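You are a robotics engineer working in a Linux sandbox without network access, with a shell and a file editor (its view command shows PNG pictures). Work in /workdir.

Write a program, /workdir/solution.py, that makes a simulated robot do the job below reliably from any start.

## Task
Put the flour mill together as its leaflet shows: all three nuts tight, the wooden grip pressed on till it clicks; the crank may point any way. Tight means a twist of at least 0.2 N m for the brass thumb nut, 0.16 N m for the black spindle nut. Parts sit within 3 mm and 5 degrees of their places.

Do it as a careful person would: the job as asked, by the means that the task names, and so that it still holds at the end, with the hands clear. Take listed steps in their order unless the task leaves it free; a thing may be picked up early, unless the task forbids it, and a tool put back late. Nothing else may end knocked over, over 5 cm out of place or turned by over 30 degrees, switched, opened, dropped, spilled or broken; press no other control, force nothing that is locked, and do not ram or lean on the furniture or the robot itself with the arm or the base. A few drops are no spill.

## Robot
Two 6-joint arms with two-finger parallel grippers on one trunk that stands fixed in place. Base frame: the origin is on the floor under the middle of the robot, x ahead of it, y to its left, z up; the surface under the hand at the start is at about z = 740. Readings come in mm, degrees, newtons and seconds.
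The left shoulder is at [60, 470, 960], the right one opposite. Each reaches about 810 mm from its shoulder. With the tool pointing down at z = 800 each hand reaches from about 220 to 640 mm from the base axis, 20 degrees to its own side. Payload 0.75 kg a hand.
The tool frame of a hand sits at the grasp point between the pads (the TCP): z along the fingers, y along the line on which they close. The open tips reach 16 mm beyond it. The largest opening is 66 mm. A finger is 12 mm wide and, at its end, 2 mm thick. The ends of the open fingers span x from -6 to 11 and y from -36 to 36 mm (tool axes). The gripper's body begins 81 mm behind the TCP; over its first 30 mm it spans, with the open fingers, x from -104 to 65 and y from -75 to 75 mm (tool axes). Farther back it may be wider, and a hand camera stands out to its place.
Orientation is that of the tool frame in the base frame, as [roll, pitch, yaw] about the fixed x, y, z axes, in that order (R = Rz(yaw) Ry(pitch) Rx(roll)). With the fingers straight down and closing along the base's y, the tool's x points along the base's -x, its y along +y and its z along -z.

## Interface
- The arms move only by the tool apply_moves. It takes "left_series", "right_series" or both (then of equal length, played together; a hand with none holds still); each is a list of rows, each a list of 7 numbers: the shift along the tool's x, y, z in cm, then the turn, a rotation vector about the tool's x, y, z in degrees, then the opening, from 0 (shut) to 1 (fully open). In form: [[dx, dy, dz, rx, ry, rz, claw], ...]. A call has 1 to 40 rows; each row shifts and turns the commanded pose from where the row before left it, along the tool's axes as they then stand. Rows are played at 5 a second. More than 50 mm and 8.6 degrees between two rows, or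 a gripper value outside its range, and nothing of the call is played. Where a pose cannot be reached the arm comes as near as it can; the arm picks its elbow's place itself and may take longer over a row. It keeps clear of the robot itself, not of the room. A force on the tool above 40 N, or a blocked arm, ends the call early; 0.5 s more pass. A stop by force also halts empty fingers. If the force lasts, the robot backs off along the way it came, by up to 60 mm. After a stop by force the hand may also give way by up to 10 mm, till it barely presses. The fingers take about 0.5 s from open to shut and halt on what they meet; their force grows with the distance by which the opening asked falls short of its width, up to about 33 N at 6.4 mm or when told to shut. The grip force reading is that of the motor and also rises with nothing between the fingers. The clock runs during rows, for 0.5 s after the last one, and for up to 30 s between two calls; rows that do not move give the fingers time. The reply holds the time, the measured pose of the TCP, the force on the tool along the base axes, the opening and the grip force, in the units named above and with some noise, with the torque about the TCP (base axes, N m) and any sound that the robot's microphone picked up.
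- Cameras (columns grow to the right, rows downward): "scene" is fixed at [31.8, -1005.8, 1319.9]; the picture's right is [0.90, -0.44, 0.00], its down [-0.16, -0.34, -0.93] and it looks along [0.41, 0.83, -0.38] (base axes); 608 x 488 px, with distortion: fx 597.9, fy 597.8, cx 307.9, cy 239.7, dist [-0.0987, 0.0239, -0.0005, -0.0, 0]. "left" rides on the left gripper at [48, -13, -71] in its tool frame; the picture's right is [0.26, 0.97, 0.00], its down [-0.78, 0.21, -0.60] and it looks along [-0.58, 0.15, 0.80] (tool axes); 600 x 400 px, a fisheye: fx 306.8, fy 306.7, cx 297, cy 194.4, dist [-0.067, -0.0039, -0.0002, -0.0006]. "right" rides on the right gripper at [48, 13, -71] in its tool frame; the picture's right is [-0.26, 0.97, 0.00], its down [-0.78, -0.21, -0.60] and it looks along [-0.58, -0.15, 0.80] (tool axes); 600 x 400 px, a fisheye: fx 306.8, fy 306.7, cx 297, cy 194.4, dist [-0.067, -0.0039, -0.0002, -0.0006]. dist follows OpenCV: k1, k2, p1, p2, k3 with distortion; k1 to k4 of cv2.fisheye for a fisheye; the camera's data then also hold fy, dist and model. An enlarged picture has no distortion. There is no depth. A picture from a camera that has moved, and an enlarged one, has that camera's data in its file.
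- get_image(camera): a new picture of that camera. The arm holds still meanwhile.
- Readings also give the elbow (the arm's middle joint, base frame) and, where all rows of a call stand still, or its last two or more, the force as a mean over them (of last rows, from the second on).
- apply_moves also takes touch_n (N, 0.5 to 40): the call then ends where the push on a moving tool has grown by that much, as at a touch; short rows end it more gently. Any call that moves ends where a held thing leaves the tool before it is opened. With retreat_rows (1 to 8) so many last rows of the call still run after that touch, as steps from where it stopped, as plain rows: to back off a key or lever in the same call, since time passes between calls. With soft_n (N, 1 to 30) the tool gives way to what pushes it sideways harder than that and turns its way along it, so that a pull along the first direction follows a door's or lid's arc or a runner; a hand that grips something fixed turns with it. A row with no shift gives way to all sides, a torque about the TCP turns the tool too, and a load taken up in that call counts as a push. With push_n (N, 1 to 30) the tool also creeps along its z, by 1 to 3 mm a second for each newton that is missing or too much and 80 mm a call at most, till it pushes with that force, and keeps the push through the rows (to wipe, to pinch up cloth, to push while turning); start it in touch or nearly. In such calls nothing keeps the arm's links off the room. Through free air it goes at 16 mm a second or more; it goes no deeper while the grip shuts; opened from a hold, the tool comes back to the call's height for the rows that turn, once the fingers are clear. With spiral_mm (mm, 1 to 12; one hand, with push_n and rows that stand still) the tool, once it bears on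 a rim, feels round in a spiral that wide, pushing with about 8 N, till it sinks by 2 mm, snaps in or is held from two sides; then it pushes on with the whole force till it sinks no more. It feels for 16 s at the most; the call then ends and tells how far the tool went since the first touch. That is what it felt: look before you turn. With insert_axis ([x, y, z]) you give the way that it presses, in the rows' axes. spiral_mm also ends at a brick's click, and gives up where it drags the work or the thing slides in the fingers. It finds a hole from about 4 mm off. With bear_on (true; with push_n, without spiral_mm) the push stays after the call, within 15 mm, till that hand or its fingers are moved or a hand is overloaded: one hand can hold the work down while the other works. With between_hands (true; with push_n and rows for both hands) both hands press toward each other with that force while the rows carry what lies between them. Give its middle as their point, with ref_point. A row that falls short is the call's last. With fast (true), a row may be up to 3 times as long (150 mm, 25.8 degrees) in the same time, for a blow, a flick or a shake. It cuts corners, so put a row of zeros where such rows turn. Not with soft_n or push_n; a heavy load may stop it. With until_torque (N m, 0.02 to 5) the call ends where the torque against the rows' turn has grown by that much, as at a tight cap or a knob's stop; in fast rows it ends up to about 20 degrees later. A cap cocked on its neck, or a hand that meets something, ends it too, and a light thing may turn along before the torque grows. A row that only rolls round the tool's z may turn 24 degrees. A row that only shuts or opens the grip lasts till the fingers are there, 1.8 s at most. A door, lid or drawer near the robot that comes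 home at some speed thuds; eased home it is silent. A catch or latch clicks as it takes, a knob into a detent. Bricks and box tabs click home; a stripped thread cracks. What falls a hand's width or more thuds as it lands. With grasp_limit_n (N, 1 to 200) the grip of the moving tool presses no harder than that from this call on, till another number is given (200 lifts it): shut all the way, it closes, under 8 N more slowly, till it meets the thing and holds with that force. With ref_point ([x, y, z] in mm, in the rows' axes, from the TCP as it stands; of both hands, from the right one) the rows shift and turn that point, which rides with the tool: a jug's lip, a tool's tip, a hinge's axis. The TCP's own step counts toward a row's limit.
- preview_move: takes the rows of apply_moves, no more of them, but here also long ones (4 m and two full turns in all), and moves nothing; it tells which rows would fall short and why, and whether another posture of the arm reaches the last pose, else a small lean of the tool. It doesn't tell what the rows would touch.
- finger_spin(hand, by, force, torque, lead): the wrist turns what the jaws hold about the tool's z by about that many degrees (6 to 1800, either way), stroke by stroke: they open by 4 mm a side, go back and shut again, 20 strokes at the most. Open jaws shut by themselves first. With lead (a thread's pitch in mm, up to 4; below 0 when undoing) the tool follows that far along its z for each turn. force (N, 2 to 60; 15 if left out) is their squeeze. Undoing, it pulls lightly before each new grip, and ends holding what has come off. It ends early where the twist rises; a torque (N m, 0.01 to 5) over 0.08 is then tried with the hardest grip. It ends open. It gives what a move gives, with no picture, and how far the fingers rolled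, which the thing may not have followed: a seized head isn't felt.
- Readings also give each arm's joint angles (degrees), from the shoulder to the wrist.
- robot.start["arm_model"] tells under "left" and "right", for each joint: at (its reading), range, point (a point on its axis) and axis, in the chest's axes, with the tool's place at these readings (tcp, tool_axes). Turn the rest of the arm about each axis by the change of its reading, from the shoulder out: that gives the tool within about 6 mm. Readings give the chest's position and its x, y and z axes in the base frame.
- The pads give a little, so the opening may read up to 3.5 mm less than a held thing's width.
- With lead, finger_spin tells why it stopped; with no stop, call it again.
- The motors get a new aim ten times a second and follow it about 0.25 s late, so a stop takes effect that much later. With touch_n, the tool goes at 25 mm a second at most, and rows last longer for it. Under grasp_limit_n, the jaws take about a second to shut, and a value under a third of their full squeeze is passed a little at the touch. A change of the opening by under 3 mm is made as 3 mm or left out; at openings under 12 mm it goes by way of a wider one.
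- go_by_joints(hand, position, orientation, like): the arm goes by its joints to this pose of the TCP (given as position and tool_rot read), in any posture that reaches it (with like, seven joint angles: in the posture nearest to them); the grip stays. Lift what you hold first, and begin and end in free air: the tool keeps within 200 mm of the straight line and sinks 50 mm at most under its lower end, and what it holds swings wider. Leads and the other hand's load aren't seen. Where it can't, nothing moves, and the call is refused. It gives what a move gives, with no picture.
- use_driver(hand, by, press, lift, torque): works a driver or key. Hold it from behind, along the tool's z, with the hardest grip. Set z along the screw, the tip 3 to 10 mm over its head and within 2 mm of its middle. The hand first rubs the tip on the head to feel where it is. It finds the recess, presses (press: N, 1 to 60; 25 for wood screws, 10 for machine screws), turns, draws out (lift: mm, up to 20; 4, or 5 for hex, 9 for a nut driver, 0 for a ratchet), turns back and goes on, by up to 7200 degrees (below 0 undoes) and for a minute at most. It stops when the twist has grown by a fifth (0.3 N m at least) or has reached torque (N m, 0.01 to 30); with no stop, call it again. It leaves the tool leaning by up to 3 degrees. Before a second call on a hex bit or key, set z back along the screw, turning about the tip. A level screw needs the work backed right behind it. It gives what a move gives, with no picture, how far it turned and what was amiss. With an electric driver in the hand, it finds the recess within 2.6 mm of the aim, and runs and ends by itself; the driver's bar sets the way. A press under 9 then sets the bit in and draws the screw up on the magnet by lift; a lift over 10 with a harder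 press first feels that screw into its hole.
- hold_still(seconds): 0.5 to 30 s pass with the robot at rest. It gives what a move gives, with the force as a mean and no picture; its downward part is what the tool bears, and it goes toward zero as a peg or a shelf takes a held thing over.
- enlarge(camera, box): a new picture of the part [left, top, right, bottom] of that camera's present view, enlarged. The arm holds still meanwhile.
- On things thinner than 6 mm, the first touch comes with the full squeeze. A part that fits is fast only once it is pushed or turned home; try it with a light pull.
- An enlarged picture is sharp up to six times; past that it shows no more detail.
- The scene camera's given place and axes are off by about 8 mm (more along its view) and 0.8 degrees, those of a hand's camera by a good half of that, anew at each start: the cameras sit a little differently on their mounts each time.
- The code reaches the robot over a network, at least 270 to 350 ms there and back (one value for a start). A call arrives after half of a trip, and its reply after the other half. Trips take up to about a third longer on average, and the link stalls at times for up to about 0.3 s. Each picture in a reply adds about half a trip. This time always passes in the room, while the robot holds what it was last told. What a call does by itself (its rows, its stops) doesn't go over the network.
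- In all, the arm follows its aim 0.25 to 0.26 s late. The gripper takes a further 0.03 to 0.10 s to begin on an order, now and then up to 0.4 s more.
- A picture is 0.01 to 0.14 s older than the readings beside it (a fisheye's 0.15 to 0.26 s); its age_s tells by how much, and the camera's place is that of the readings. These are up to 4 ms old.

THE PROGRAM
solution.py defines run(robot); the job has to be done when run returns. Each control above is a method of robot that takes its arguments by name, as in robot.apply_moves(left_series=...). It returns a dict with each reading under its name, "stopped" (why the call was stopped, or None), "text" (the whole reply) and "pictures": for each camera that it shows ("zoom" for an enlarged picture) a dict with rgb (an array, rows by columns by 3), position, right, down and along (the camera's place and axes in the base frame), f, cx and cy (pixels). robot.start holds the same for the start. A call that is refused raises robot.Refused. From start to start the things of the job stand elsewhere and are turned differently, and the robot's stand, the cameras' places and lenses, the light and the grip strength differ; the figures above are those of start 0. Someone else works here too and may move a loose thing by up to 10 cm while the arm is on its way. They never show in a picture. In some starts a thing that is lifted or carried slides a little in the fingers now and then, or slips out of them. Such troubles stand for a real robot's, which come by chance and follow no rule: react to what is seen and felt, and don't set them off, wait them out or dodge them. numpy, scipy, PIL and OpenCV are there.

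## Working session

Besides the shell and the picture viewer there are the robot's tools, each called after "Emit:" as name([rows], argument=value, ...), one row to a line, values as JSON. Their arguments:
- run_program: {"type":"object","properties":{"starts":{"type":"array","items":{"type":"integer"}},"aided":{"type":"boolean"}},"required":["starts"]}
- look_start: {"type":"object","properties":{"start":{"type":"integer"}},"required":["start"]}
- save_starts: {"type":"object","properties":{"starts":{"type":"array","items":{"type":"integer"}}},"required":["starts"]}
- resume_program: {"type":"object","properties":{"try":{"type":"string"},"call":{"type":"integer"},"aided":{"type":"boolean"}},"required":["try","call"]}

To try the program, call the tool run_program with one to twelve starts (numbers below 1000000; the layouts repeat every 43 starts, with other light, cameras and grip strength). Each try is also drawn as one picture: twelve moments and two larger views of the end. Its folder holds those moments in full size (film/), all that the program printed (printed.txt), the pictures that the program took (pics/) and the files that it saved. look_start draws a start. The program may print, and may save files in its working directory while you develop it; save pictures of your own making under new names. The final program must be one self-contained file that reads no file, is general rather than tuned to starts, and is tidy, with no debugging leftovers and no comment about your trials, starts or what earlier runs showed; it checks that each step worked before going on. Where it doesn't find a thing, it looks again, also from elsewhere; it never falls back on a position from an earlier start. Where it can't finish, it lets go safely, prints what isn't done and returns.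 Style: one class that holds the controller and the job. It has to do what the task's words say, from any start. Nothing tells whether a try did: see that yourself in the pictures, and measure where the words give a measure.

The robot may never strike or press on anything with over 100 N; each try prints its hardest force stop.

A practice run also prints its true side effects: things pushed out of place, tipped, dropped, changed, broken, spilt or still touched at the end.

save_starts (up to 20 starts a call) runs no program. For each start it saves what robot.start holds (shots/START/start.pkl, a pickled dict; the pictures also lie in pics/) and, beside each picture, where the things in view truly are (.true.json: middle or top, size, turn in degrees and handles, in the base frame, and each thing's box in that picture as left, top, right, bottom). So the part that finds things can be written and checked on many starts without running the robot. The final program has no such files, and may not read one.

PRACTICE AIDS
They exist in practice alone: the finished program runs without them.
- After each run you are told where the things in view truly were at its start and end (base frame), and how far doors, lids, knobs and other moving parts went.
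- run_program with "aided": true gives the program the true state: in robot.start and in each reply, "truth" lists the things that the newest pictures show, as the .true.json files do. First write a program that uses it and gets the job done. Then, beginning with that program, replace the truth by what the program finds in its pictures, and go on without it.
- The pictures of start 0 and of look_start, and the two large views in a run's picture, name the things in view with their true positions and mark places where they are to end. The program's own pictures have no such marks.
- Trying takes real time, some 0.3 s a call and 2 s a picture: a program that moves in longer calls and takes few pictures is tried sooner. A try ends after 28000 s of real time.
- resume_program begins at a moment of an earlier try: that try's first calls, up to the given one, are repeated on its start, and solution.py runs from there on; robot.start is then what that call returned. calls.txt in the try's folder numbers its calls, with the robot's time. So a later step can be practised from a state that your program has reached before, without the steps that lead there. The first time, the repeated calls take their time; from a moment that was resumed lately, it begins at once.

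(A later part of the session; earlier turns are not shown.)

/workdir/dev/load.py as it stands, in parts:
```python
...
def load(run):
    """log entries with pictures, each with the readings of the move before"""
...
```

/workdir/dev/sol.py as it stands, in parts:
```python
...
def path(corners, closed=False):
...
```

View /tmp/a.png

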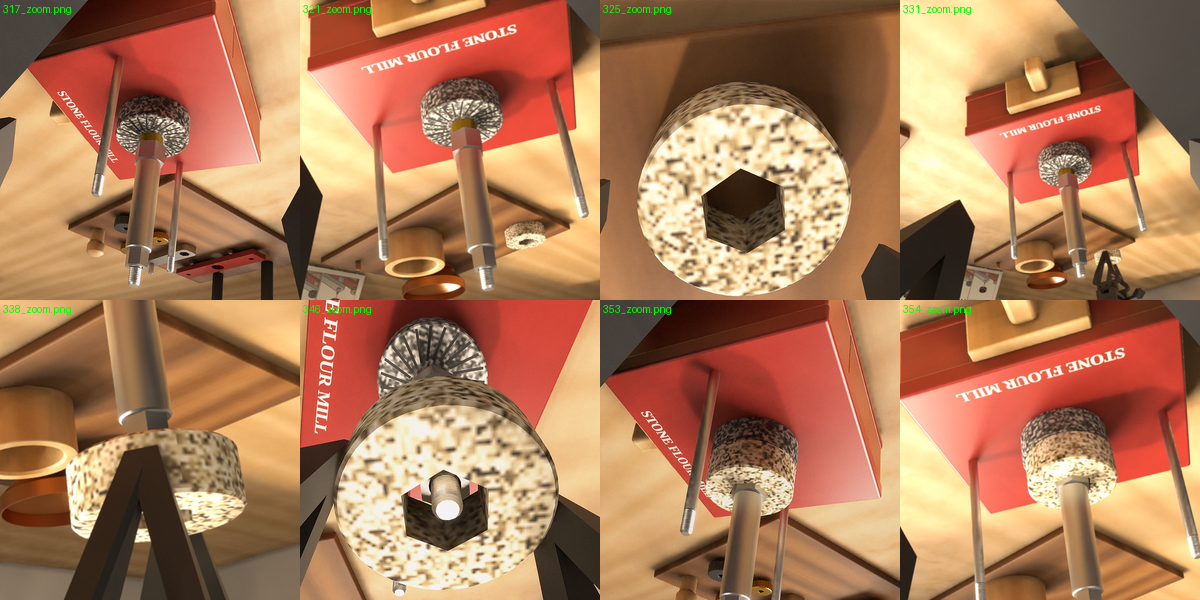

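View /tmp/b.png

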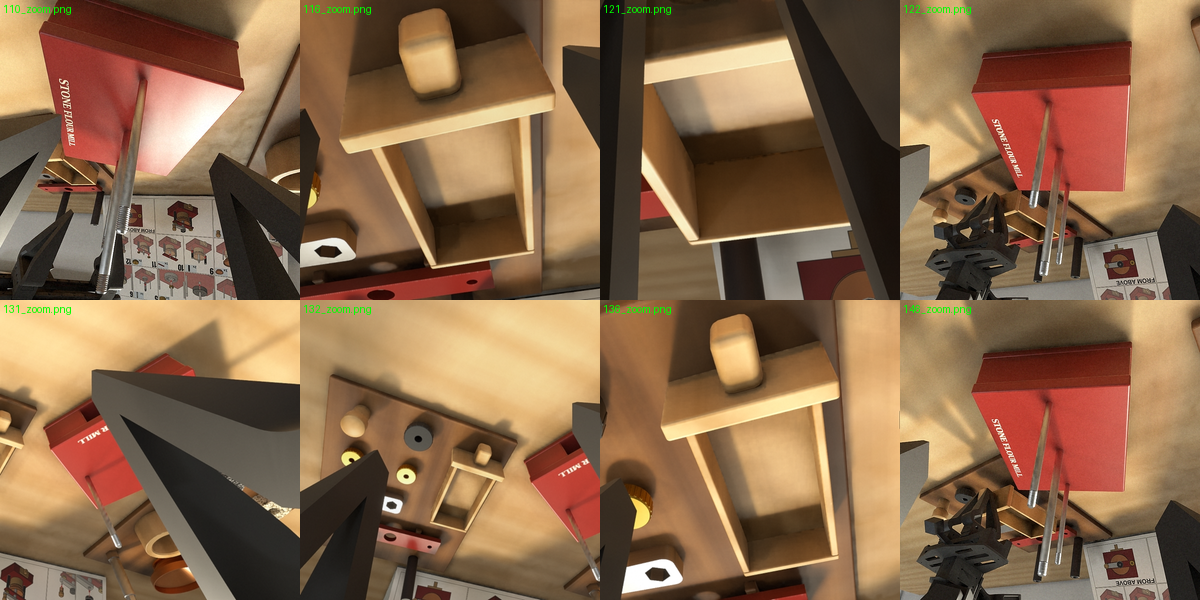

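View /tmp/c.png

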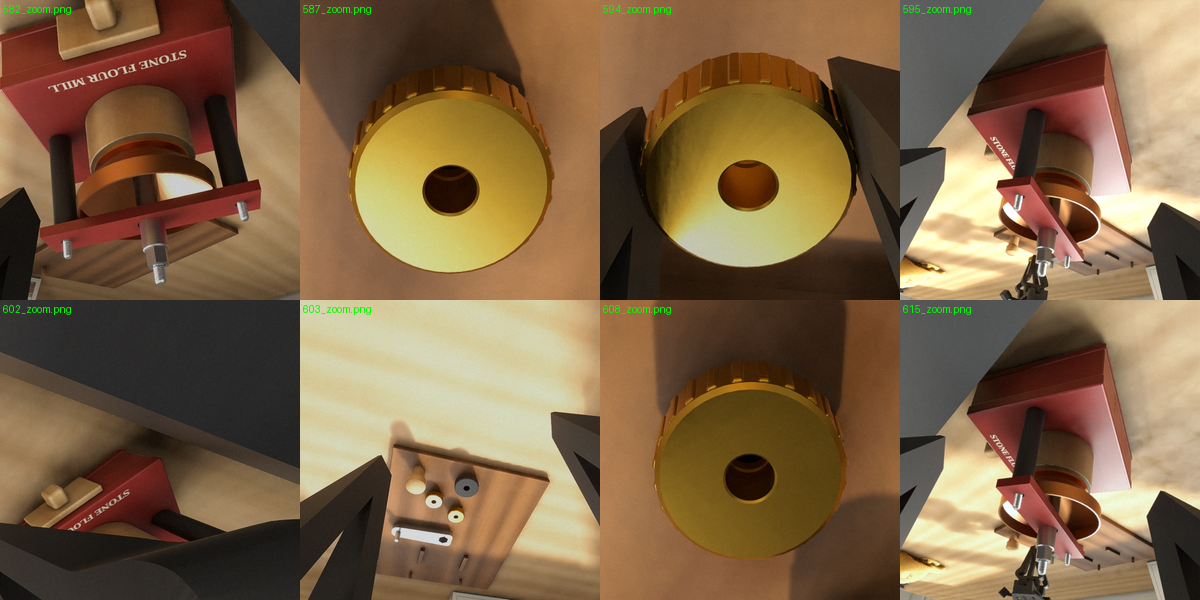

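View /tmp/d.png

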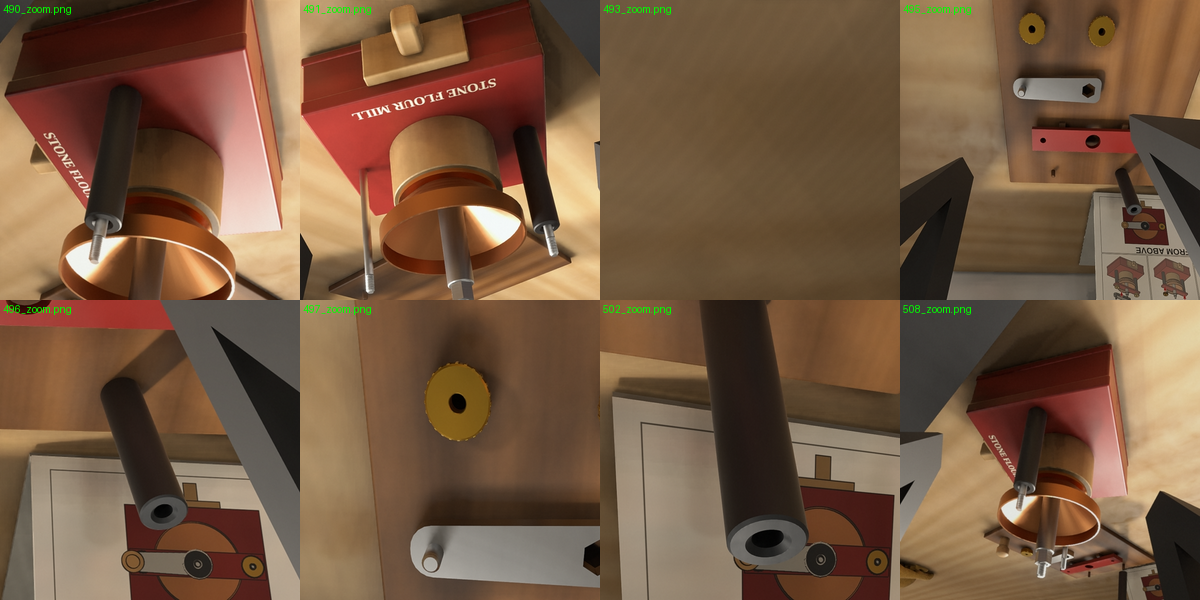

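View /tmp/e.png

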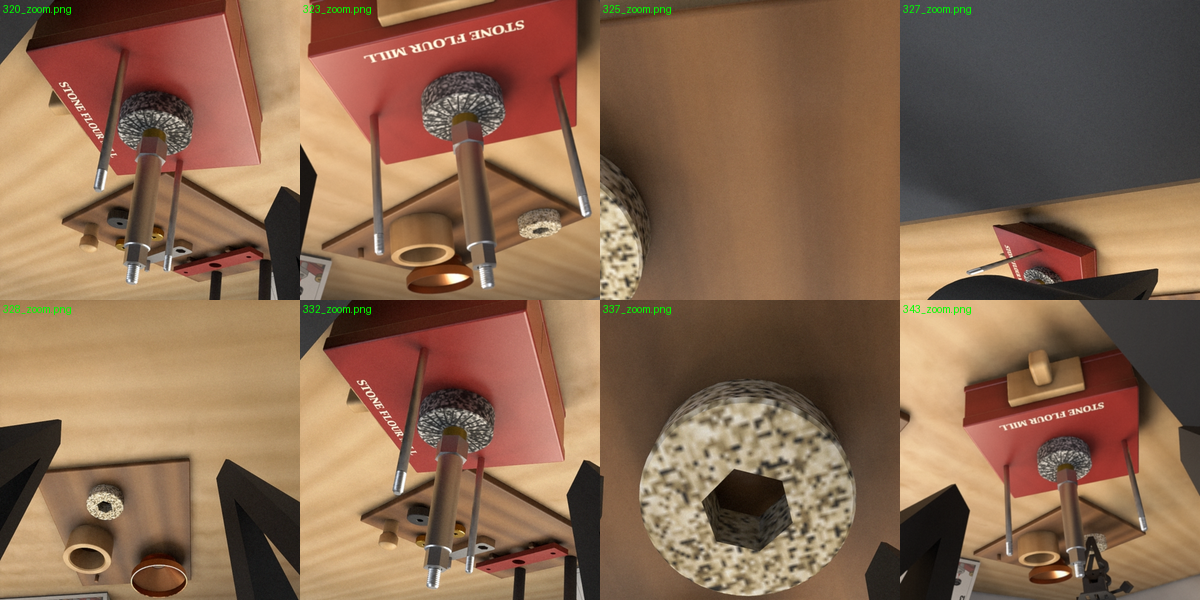

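```bash
cd /workdir && grep -n "    def " solution.py | tr -s ' ' | cut -c1-70 | tr '\n' ';'; echo; sed -n '1760,1842p' solution.py
```

```text
224: def spots(*points):;584: def ground(pixels):;588: def polished(pose):;729: def __init__(self, robot):;745: def enter(self, name, parent, pose, spread):;756: def loosen(self, name, spread):;760: def locate(self, name):;773: def pose(self, name):;776: def lose(self, name):;782: def known(self, name):;785: def parts(self):;788: def model(self, name):;795: def shoot(self, camera, points=None, least=150):;811: def screens(self, view, but):;822: def fit(self, view, name, jolt=0):;830: def match(self, view, name, jolt=None):;854: def jolt(self, name):;859: def on_table(self, name, pose, shift, height, turn):;864: def look(self, camera, name, framed=(), also=(), spots=()):;882: def track(self, hand, read):;893: def note(self, reply):;900: def play(self, paths, rest=1, contact=False, **options):;939: def route(self, hand, waypoints, pace):;959: def move(self, goals, pace=30.0, **options):;965: def squeeze(self, **openings):;973: def bones(self, name):;976: def obstacles(self, near, but=()):;983: def choose(self, hand, options, width, obstacles, floor):;989: def awkward(pose):;995: def cramped(pose):;1017: def seat(self, name, yaw, out=0.0):;1022: def plan_place(self, name, hand, grasp):;1030: def plan_pick(self, name):;1048: def plan_lay(self, name, hand, grasp, leans):;1061: def plan_turn(self, name):;1083: def flight(self, hand, goal):;1100: def travel(self, hand, goal, also=None):;1108: def post(self, hand):;1115: def station(self, hand, spot, away=400):;1120: def trial(self, view, kind, pose):;1135: def guesses(self, hand, pictures, names):;1139: def free(spots):;1143: def perched(spots):;1167: def thing(self, kind, pose, score=0.0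):;1170: def things(self):;1173: def missing(self, names):;1176: def adopt(self, guesses, names, least, doubt=0):;1191: def search(self, names, spots, away=400):;1209: def find(self, name):;1228: def survey(self):;1235: def find_mill(self):;1255: def fetch_mill(self, stand):;1266: def rod_grasp(self, hand, goal):;1278: def drag(self, goal):;1281: def holding(body, back=0.0):;1311: def mounted(self):;1314: def check_hold(self, hand):;1319: def grasp(self, name, cost, hand, grasp):;1325: def above(lift):;1357: def lift(self, name, hand):;1373: def see_hold(self, name, hand, *others):;1382: def check_slide(self, name, hand):;1390: def open_up(self, hand, top):;1399: def set_down(self, hand):;1404: def above(lift):;1417: def stand_up(self, name):;1429: def free_hands(self):;1444: def sight(self, name, hand, gate):;1457: def miss(self, name, yaw, out):;1464: def lag(self, name, yaw):;1470: def lead(self, name, yaw, out, pace=8, contact=False, **options);1477: def stir(self, name, yaw, size):;1486: def feel_in(self, hand):;1493: def line_up(self, name, hand, yaw, gate):;1508: def pass_gate(self, name, hand, yaw, gate):;1525: def feed(self, name, hand, yaw, gate):;1538: def descend(self, name, yaw, goal):;1548: def enter_seated(self, name, yaw):;1552: def withdraw(self, hand):;1556: def place(self, name, hand):;1570: def behold(self, points):;1582: def follow_shove(self, views):;1595: def judge(self, views, name, pose, jolt):;1603: def follow_turn(self, name):;1613: def inspect(self, name, most):;1620: def case(out, jolt):;1638: def roll(self, hand, turn, rest=0, **options):;1645: def straddle(self, name, hand, angle):;1667: def wrench(self, name, hand):;1679: def tighten(self, name):;1698: def poise(self, name, spot, yaws, tilts):;1709: def short(by):;1723: def shut_drawer(self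):;1738: def press_home(self, name):;1757: def check_seat(self, name, most):;1766: def recover(self, name):;1775: def put_on(self, name):;1789: def mount(self, name):;1800: def insist(self, step, *arguments):;1812: def calibrate(self):;1818: def assemble(self):;1831: def work(self):;
        if out == np.inf:
            self.lose(name)
        elif out < PARTS[name].thread + PARTS[name].near:
            self.seated.add(name)
        return name in self.seated

    def recover(self, name):
        """Looks for a lost part: on its way to the seat if it was last there, then on the table."""
        part = PARTS[name]
        if name in self.items and self.miss(name, 0, 0)[1] < 25:
            self.enter_seated(name, heading(inv(self.pose(part.on)) @ self.pose(name)))
            self.check_seat(name, part.gates[0] + 4)
        if not self.known(name):
            self.find(name)

    def put_on(self, name):
        """Brings a part to its seat, or a nut to its thread."""
        if PARTS[name].on != "body" and name not in self.mounted():
            self.follow_turn(PARTS[name].on)
        self.stand_up(name)
        cost, hand, grasp = self.plan_pick(name)
        self.grasp(name, cost, hand, grasp)
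        self.clicked = False
        if PARTS[name].kind in ("shaft", "pillar"):  # these would not go back onto their pegs
            self.places[name] = self.plan_lay(name, hand, grasp, [0])[1]
        self.lift(name, hand)
        if not self.check_seat(name, self.place(name, hand)):
            raise Setback(f"the {name} is not in its place")

    def mount(self, name):
        """Does the leaflet's step for one part."""
        if not self.known(name):
            self.recover(name)
        if name not in self.seated:
            self.put_on(name)
        if PARTS[name].thread:
            self.tighten(name)
        if name == "grip" and not self.clicked:
            self.press_home(name)

    def insist(self, step, *arguments):
        """Tries a step anew after each setback, up to eight times."""
        for attempt in range(8):
            try:
                if not self.known("body"):
                    self.find_mill()
                return step(*arguments)
            except Setback:
                self.free_hands()
                if attempt == 7:
                    raise

    def calibrate(self):
        """Learns how each hand's camera sits from the sight of its fingers."""
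        self.move({hand: [self.station(hand, np.array([550, y]))] for hand, y in zip(HANDS, (40, -40))})
        for hand in HANDS:
            self.match(self.shoot(hand, carry(self.pose(hand), [(0, -50, 16), (0, 50, 16), (0, 0, -20)])), hand + " fingers")

    def assemble(self):
        self.calibrate()
        self.insist(self.survey)
        self.insist(self.fetch_mill, DOCK)
        for name in list(PARTS)[1:]:
            self.insist(self.mount, name)
            if name == "drawer":
                self.insist(self.fetch_mill, BENCH)
                self.insist(self.shut_drawer)
            self.done.append(name)
        self.done.remove("drawer")
        self.insist(self.shut_drawer)

    def work(self):
        """Does the job, or as much of it as can be done."""
        try:
            self.assemble()
            print("The mill is put together.")
        except Exception as error:
            print(f"Stopped, as {error}. Not done:", ", ".join(name for name in list(PARTS)[1:] if name not in self.done))
            self.free_hands()


def run(robot):
    MillAssembler(robot).work()
```

```bash
cd /workdir && python3 - <<'E'
import glob,os,json
for d,lo,hi in (("058_start41",114,146),("059_start1042",585,615)):
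    pics=sorted(int(os.path.basename(f).split('_')[0]) for f in glob.glob(f"runs/{d}/pics/*_zoom.png"))
    calls=[l.split() for l in open(f"runs/{d}/calls.txt")]
    k=0;out=[];cur=0
    for c in calls:
        if c[3]=='enlarge':
            cur=pics[k];k+=1
            if lo<=cur<=hi:
                j=json.load(open(f"runs/{d}/pics/{cur:03d}_zoom.json"))
                out.append(f"{c[0]} {c[1]} PIC{cur} {[round(v) for v in j['position']]}")
        elif lo<=cur<hi: out.append(" ".join(c))
    print(d,len(pics),k);print("\n".join(out))
E
```

```text
058_start41 330 330
89 229.9 PIC114 [381, -141, 923]
90 233.0 s apply_moves
91 233.3 PIC116 [382, -146, 872]
92 235.3 s apply_moves
93 237.3 s apply_moves
94 238.8 s apply_moves
95 240.7 s apply_moves
96 241.0 PIC121 [380, -145, 861]
97 241.9 PIC122 [193, 200, 1018]
98 244.5 s apply_moves
99 246.0 s apply_moves
100 247.4 s apply_moves
101 249.5 s apply_moves
102 252.0 s apply_moves
103 254.9 s apply_moves
104 255.3 PIC131 [279, -243, 1064]
105 256.1 PIC132 [279, -243, 1064]
106 259.2 PIC133 [278, -244, 1064]
107 262.3 PIC134 [278, -244, 1064]
108 266.7 s apply_moves
109 267.0 PIC136 [370, -143, 921]
110 270.3 s apply_moves
111 270.6 PIC139 [371, -146, 871]
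112 272.6 s apply_moves
113 274.6 s apply_moves
114 276.1 s apply_moves
115 277.5 s apply_moves
116 279.4 s apply_moves
117 279.7 PIC145 [370, -147, 860]
118 280.5 PIC146 [196, 200, 1017]
059_start1042 325 325
536 1132.8 PIC585 [457, -317, 904]
537 1135.7 s apply_moves
538 1136.0 PIC587 [455, -314, 858]
539 1138.2 s apply_moves
540 1139.9 s apply_moves
541 1141.3 s apply_moves
542 1142.8 s apply_moves
543 1144.3 s apply_moves
544 1146.2 s apply_moves
545 1146.5 PIC594 [454, -314, 863]
546 1147.4 PIC595 [131, 222, 1017]
547 1150.4 s apply_moves
548 1151.8 s apply_moves
549 1153.3 s apply_moves
550 1155.3 s apply_moves
551 1157.0 s apply_moves
552 1160.4 s apply_moves
553 1160.7 PIC602 [222, -304, 1064]
554 1161.4 PIC603 [221, -304, 1064]
555 1162.8 PIC604 [221, -304, 1064]
556 1180.6 s apply_moves
557 1181.1 PIC606 [443, -306, 903]
558 1184.2 s apply_moves
559 1184.5 PIC608 [442, -302, 865]
560 1186.8 s apply_moves
561 1188.6 s apply_moves
562 1190.0 s apply_moves
563 1191.9 s apply_moves
564 1192.3 PIC613 [442, -304, 868]
565 1193.1 PIC615 [131, 223, 1013]
```

```bash
cd /workdir && sed -n '1311,1443p' solution.py; sed -n '1556,1569p' solution.py; sed -n '900,972p' solution.py
```

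```text
    def mounted(self):
        return [name for name in self.parts() if self.items[name].parent in PARTS]

    def check_hold(self, hand):
        arm = self.arms[hand]
        if arm.held and (arm.width < max(PARTS[arm.held].width - 6, 0.3) or "left the tool" in str(self.reply["stopped"])):
            raise Setback(f"the {arm.held} slipped out")

    def grasp(self, name, cost, hand, grasp):
        """Closes a hand on a part as planned."""
        if cost > 600:
            raise Setback(f"the {name} cannot be taken where it is")
        part, arm = PARTS[name], self.arms[hand]

        def above(lift):
            return flat(0, 0, lift) @ self.pose(name) @ grasp

        clear = self.bones(name)[:, 2].max() - carry(above(0), 16 * Z)[2] + 10
        arm.opening = 66
        self.travel(hand, above(clear + 50), self.post(other(hand)))
        for lift in (clear, 0):
            self.loosen(name, self.on_table(name, self.pose(name), 1, 0.3, 1))
            if not self.look(hand, name) and name not in self.mounted():
                self.lose(name)
                self.phantoms.append(self.thing(part.kind, self.pose(name)))
                raise Setback(f"the {name} is not where it was")
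            if not lift:
                self.squeeze(**{hand: part.width + (7 if name in self.mounted() else 20)})
            self.move({hand: [above(lift)]}, 12)
        for _ in range(2):
            off = gap(self.pose(hand), above(0))
            touching = self.reply[hand + "_wrist_force"][2] > 12
            if touching and off[2] > 4:
                raise Setback(f"the fingers met something on their way to the {name}")
            if norm(off[:3]) > 1.5 and not touching:
                self.move({hand: [above(0)]})
        self.squeeze(**{hand: 0})
        if not max(part.width - 5, 0.3) < arm.width < part.width + 5:
            raise Setback(f"the fingers missed the {name}")
        held = inv(self.pose(hand)) @ self.pose(name)
        held[1, 3] = inv(grasp)[1, 3]
        arm.held, arm.taken = name, Record(pose=self.pose(name), hold=held, on_mill=name in self.mounted())
        if not arm.taken.on_mill:
            self.places[name] = arm.taken.pose
        self.enter(name, hand, held, [1, 0.7, 1, 1.5, 2, 2])

    def lift(self, name, hand):
        """Lifts a grasped part off the table, or draws it off the mill, and sees how it sits in the fingers.

        A part that the fingers feel but keep hiding is left to the other hand's camera, which sees it at the mill.
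        """
        part, taken, shift = PARTS[name], self.arms[hand].taken, 25 * Z
        if taken.on_mill:
            way = self.pose("body")[:3, :3] @ part.way
            shift = way * (part.gates[0] + 16 - gap(taken.pose, self.seat(name, 0))[:3] @ way)
        self.move({hand: [flat(*shift) @ self.pose(hand)]}, 12)
        self.check_hold(hand)
        if not self.see_hold(name, hand) and self.unseen.count(name) < 3:
            self.unseen.append(name)
            raise Setback(f"the {name} does not show in the fingers")
        self.check_slide(name, hand)

    def see_hold(self, name, hand, *others):
        """Looks at a held part with its hand's camera; where it seems to have slid far, the other camera has a say."""
        former = self.items[name].pose
        seen = self.look(hand, name, *others)
        if norm(gap(self.items[name].pose, former)) > 7 and not self.look(other(hand), name):
            self.enter(name, hand, former, 0.6 * np.array(self.jolt(name)))
            seen = self.look(other(hand), name) | self.look(hand, name)
        return seen

    def check_slide(self, name, hand):
        item, hold = self.items[name], self.arms[hand].taken.hold
        if not PARTS[name].period:
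            item.pose = item.pose @ flat(0, 0, 0, heading(inv(item.pose) @ hold))
        slid = gap(inv(item.pose), inv(hold))
        if norm(slid[:3]) > 8 or norm(slid[3:5]) > PARTS[name].askew:
            raise Setback(f"the {name} slid in the fingers")

    def open_up(self, hand, top):
        """Lets the arm's strain go, opens the fingers and lifts them over a height."""
        arm = self.arms[hand]
        self.move({hand: [self.pose(hand)]})
        self.squeeze(**{hand: max(arm.width, PARTS[arm.held].width if arm.held else 0) + 7})
        arm.held = None
        self.move({hand: [flat(0, 0, max(top - carry(self.pose(hand), 16 * Z)[2], 0) + 20) @ self.pose(hand)]}, 15)
        self.squeeze(**{hand: 66})

    def set_down(self, hand):
        """Puts a held part down on its place on the table."""
        arm, name = self.arms[hand], self.arms[hand].held
        place = self.places[name]

        def above(lift):
            goal = place @ inv(self.items[name].pose)
            return flat(0, 0, lift) @ (goal if lean(goal) > 115 else place @ inv(arm.taken.hold))

        if norm(gap(self.pose(hand), above(0))[[0, 1, 3, 4, 5]]) > 20:
            self.travel(hand, above(25))
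            self.see_hold(name, hand)
        for lift, contact in ((6, False), (-1.5, True)):
            self.move({hand: [above(lift)]}, 8, contact=contact)
            self.check_hold(hand)
        self.enter(name, None, place, self.on_table(name, place, 3, 1.5, 5))
        self.open_up(hand, self.bones(name)[:, 2].max())

    def stand_up(self, name):
        """Turns a part that has fallen over upright again, a quarter turn at a time."""
        for _ in range(5):
            if lean(self.pose(name)) < 40:
                return
            cost, hand, grasp, place = self.plan_turn(name)
            self.grasp(name, cost, hand, grasp)
            self.lift(name, hand)
            self.places[name] = place
            self.set_down(hand)
        raise Setback(f"the {name} does not stand up")

    def free_hands(self):
        """Leaves both hands open and empty after a setback."""
        for hand, arm in self.arms.items():
            try:
                self.check_hold(hand)
                if arm.held:
                    self.set_down(hand)
            except Setback:
                self.lose(arm.held)
                arm.held = None
            if arm.opening < 66:
                self.open_up(hand, carry(self.pose(hand), 16 * Z)[2] + 20)

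    # ------------------------------------------------------------ placing

    def place(self, name, hand):
        """Takes a held part to its seat and lets go; gives how far out of its seat it may be at most."""
        part = PARTS[name]
        self.look(other(hand), "body")
        yaw, drop = self.plan_place(name, hand, inv(self.items[name].pose))[1]
        self.travel(hand, self.seat(name, yaw, part.gates[0] + 16) @ inv(self.items[name].pose))
        for gate in part.gates:
            if gate > drop:
                (self.feed if name == "drawer" else self.pass_gate)(name, hand, yaw, gate)
        out = self.descend(name, yaw, drop + part.thread)
        self.enter_seated(name, yaw)
        self.withdraw(hand)
        return max(out, 0) + 1.5 + part.near

    def play(self, paths, rest=1, contact=False, **options):
        """Leads each hand through its poses, a row each, with the play of the joints taken up beforehand.

        In contact, what an arm falls short by is kept as its strain; the next move in free air lets that go.
        """
        series, plans = {}, {}
        for hand, poses in paths.items():
            arm = self.arms[hand]
            joints, slack, rows = arm.joints, arm.slack, []
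            aim = joints + slack + arm.strain
            for number, pose in enumerate(poses, 1):
                ahead = inverse(arm, pose, joints, arm.flaws)
                joints, slack = ahead, np.clip(slack + 5 * (ahead - joints), -PLAY, PLAY)
                former, aim = aim, joints + slack + arm.strain * (1 if contact else 1 - number / len(poses))
                rows.append(gap(inv(forward(arm, former + SAG)[0]) @ forward(arm, aim + SAG)[0], np.eye(4)))
            series[hand], plans[hand] = np.array(rows), (arm.joints, aim, slack)
        pieces = np.ceil(np.max([np.maximum(norm(rows[:, :3], axis=1) / 48, norm(rows[:, 3:], axis=1) / 8.4)
                                 for rows in series.values()], 0)).astype(int).clip(1)
        series = {hand: np.vstack([np.repeat(rows / pieces[:, None], pieces, 0), np.zeros((rest, 6))]) / [10, 10, 10, 1, 1, 1]
                  for hand, rows in series.items()}
        for first in range(0, pieces.sum() + rest, 40):
            self.note(self.robot.apply_moves(**options, **{
                hand + "_series": [[*row, self.arms[hand].opening / 66] for row in rows[first:first + 40].tolist()]
                for hand, rows in series.items()}))
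            upset = self.reply["stopped"] or "out of reach" in self.reply["text"]
            if upset:
                break
        for hand, (before, aim, slack) in plans.items():
            arm = self.arms[hand]
            lag = 0 * aim if upset else aim - arm.joints
            sliding = (abs(slack) == PLAY) & (abs(arm.joints - before) > 0.3) & (not upset)
            arm.slack = np.where(sliding, slack, lag.clip(-PLAY, PLAY))
            arm.strain = (lag - arm.slack) * contact
            jacobian = arm.effects[:, :6]
            way = jacobian[:3] @ (aim - before)
            overshoot = min(way @ jacobian[:3] @ arm.strain, 0) * way / (way @ way + 1e-9)
            arm.strain -= np.linalg.lstsq(jacobian, np.r_[overshoot, 0, 0, 0], rcond=1e-3)[0]
        return not upset

    def route(self, hand, waypoints, pace):
        """Poses a row apart through the waypoints, easing in and out and kept within reach."""
        arm, corners = self.arms[hand], [self.pose(hand), *waypoints]
        marks = [0]
        for start, goal in zip(corners, waypoints):
            turn = 10 * norm(gap(blend(arm, start, goal, 0.1, 0), start)[3:])
            marks.append(marks[-1] + max(norm(gap(goal, start)[:3]) / pace, turn / 6.5, 1e-6))
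        share, poses = np.linspace(0, 1, int(1.25 * marks[-1]) + 3)[1:], []
        for mark in marks[-1] * (share - np.sin(2 * np.pi * share) / (4 * np.pi) * min(1, 5 / (marks[-1] + 3))):
            leg = min(np.searchsorted(marks, mark), len(waypoints)) - 1
            start, goal, part = corners[leg], corners[leg + 1], (mark - marks[leg]) / (marks[leg + 1] - marks[leg])
            pose = blend(arm, start, goal, part, (start + part * (goal - start))[:3, 3])
            for _ in range(3):
                sideways = flat(0, 0, 0, outward(arm, pose))[:3, 1]
                pose = nudge(pose, np.r_[0, 0, 0, 0.8 * sideways * max(wrist_state(arm, pose)[0] - 3, 0)])
            inward = (arm.shoulder - carry(pose, -WRIST * Z)) * [1, 1, 0]
            pose[:3, 3] += inward / norm(inward) * max(overreach(arm, pose) - 4, 0)
            poses.append(pose)
        return poses

    def move(self, goals, pace=30.0, **options):
        paths = {hand: self.route(hand, waypoints, pace) for hand, waypoints in goals.items()}
        count = max(map(len, paths.values()))
        return self.play({hand: [poses[int(np.ceil((k + 1) * len(poses) / count)) - 1] for k in range(count)]
                          for hand, poses in paths.items()}, **options)

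    def squeeze(self, **openings):
        """Sets the opening of one hand or both, in mm."""
        for hand, opening in openings.items():
            self.arms[hand].opening = float(np.clip(opening, 0, 66))
        self.note(self.robot.apply_moves(**{hand + "_series": [[0] * 6 + [self.arms[hand].opening / 66]] * 2 for hand in openings}))

    # ------------------------------------------------------------ planning
```

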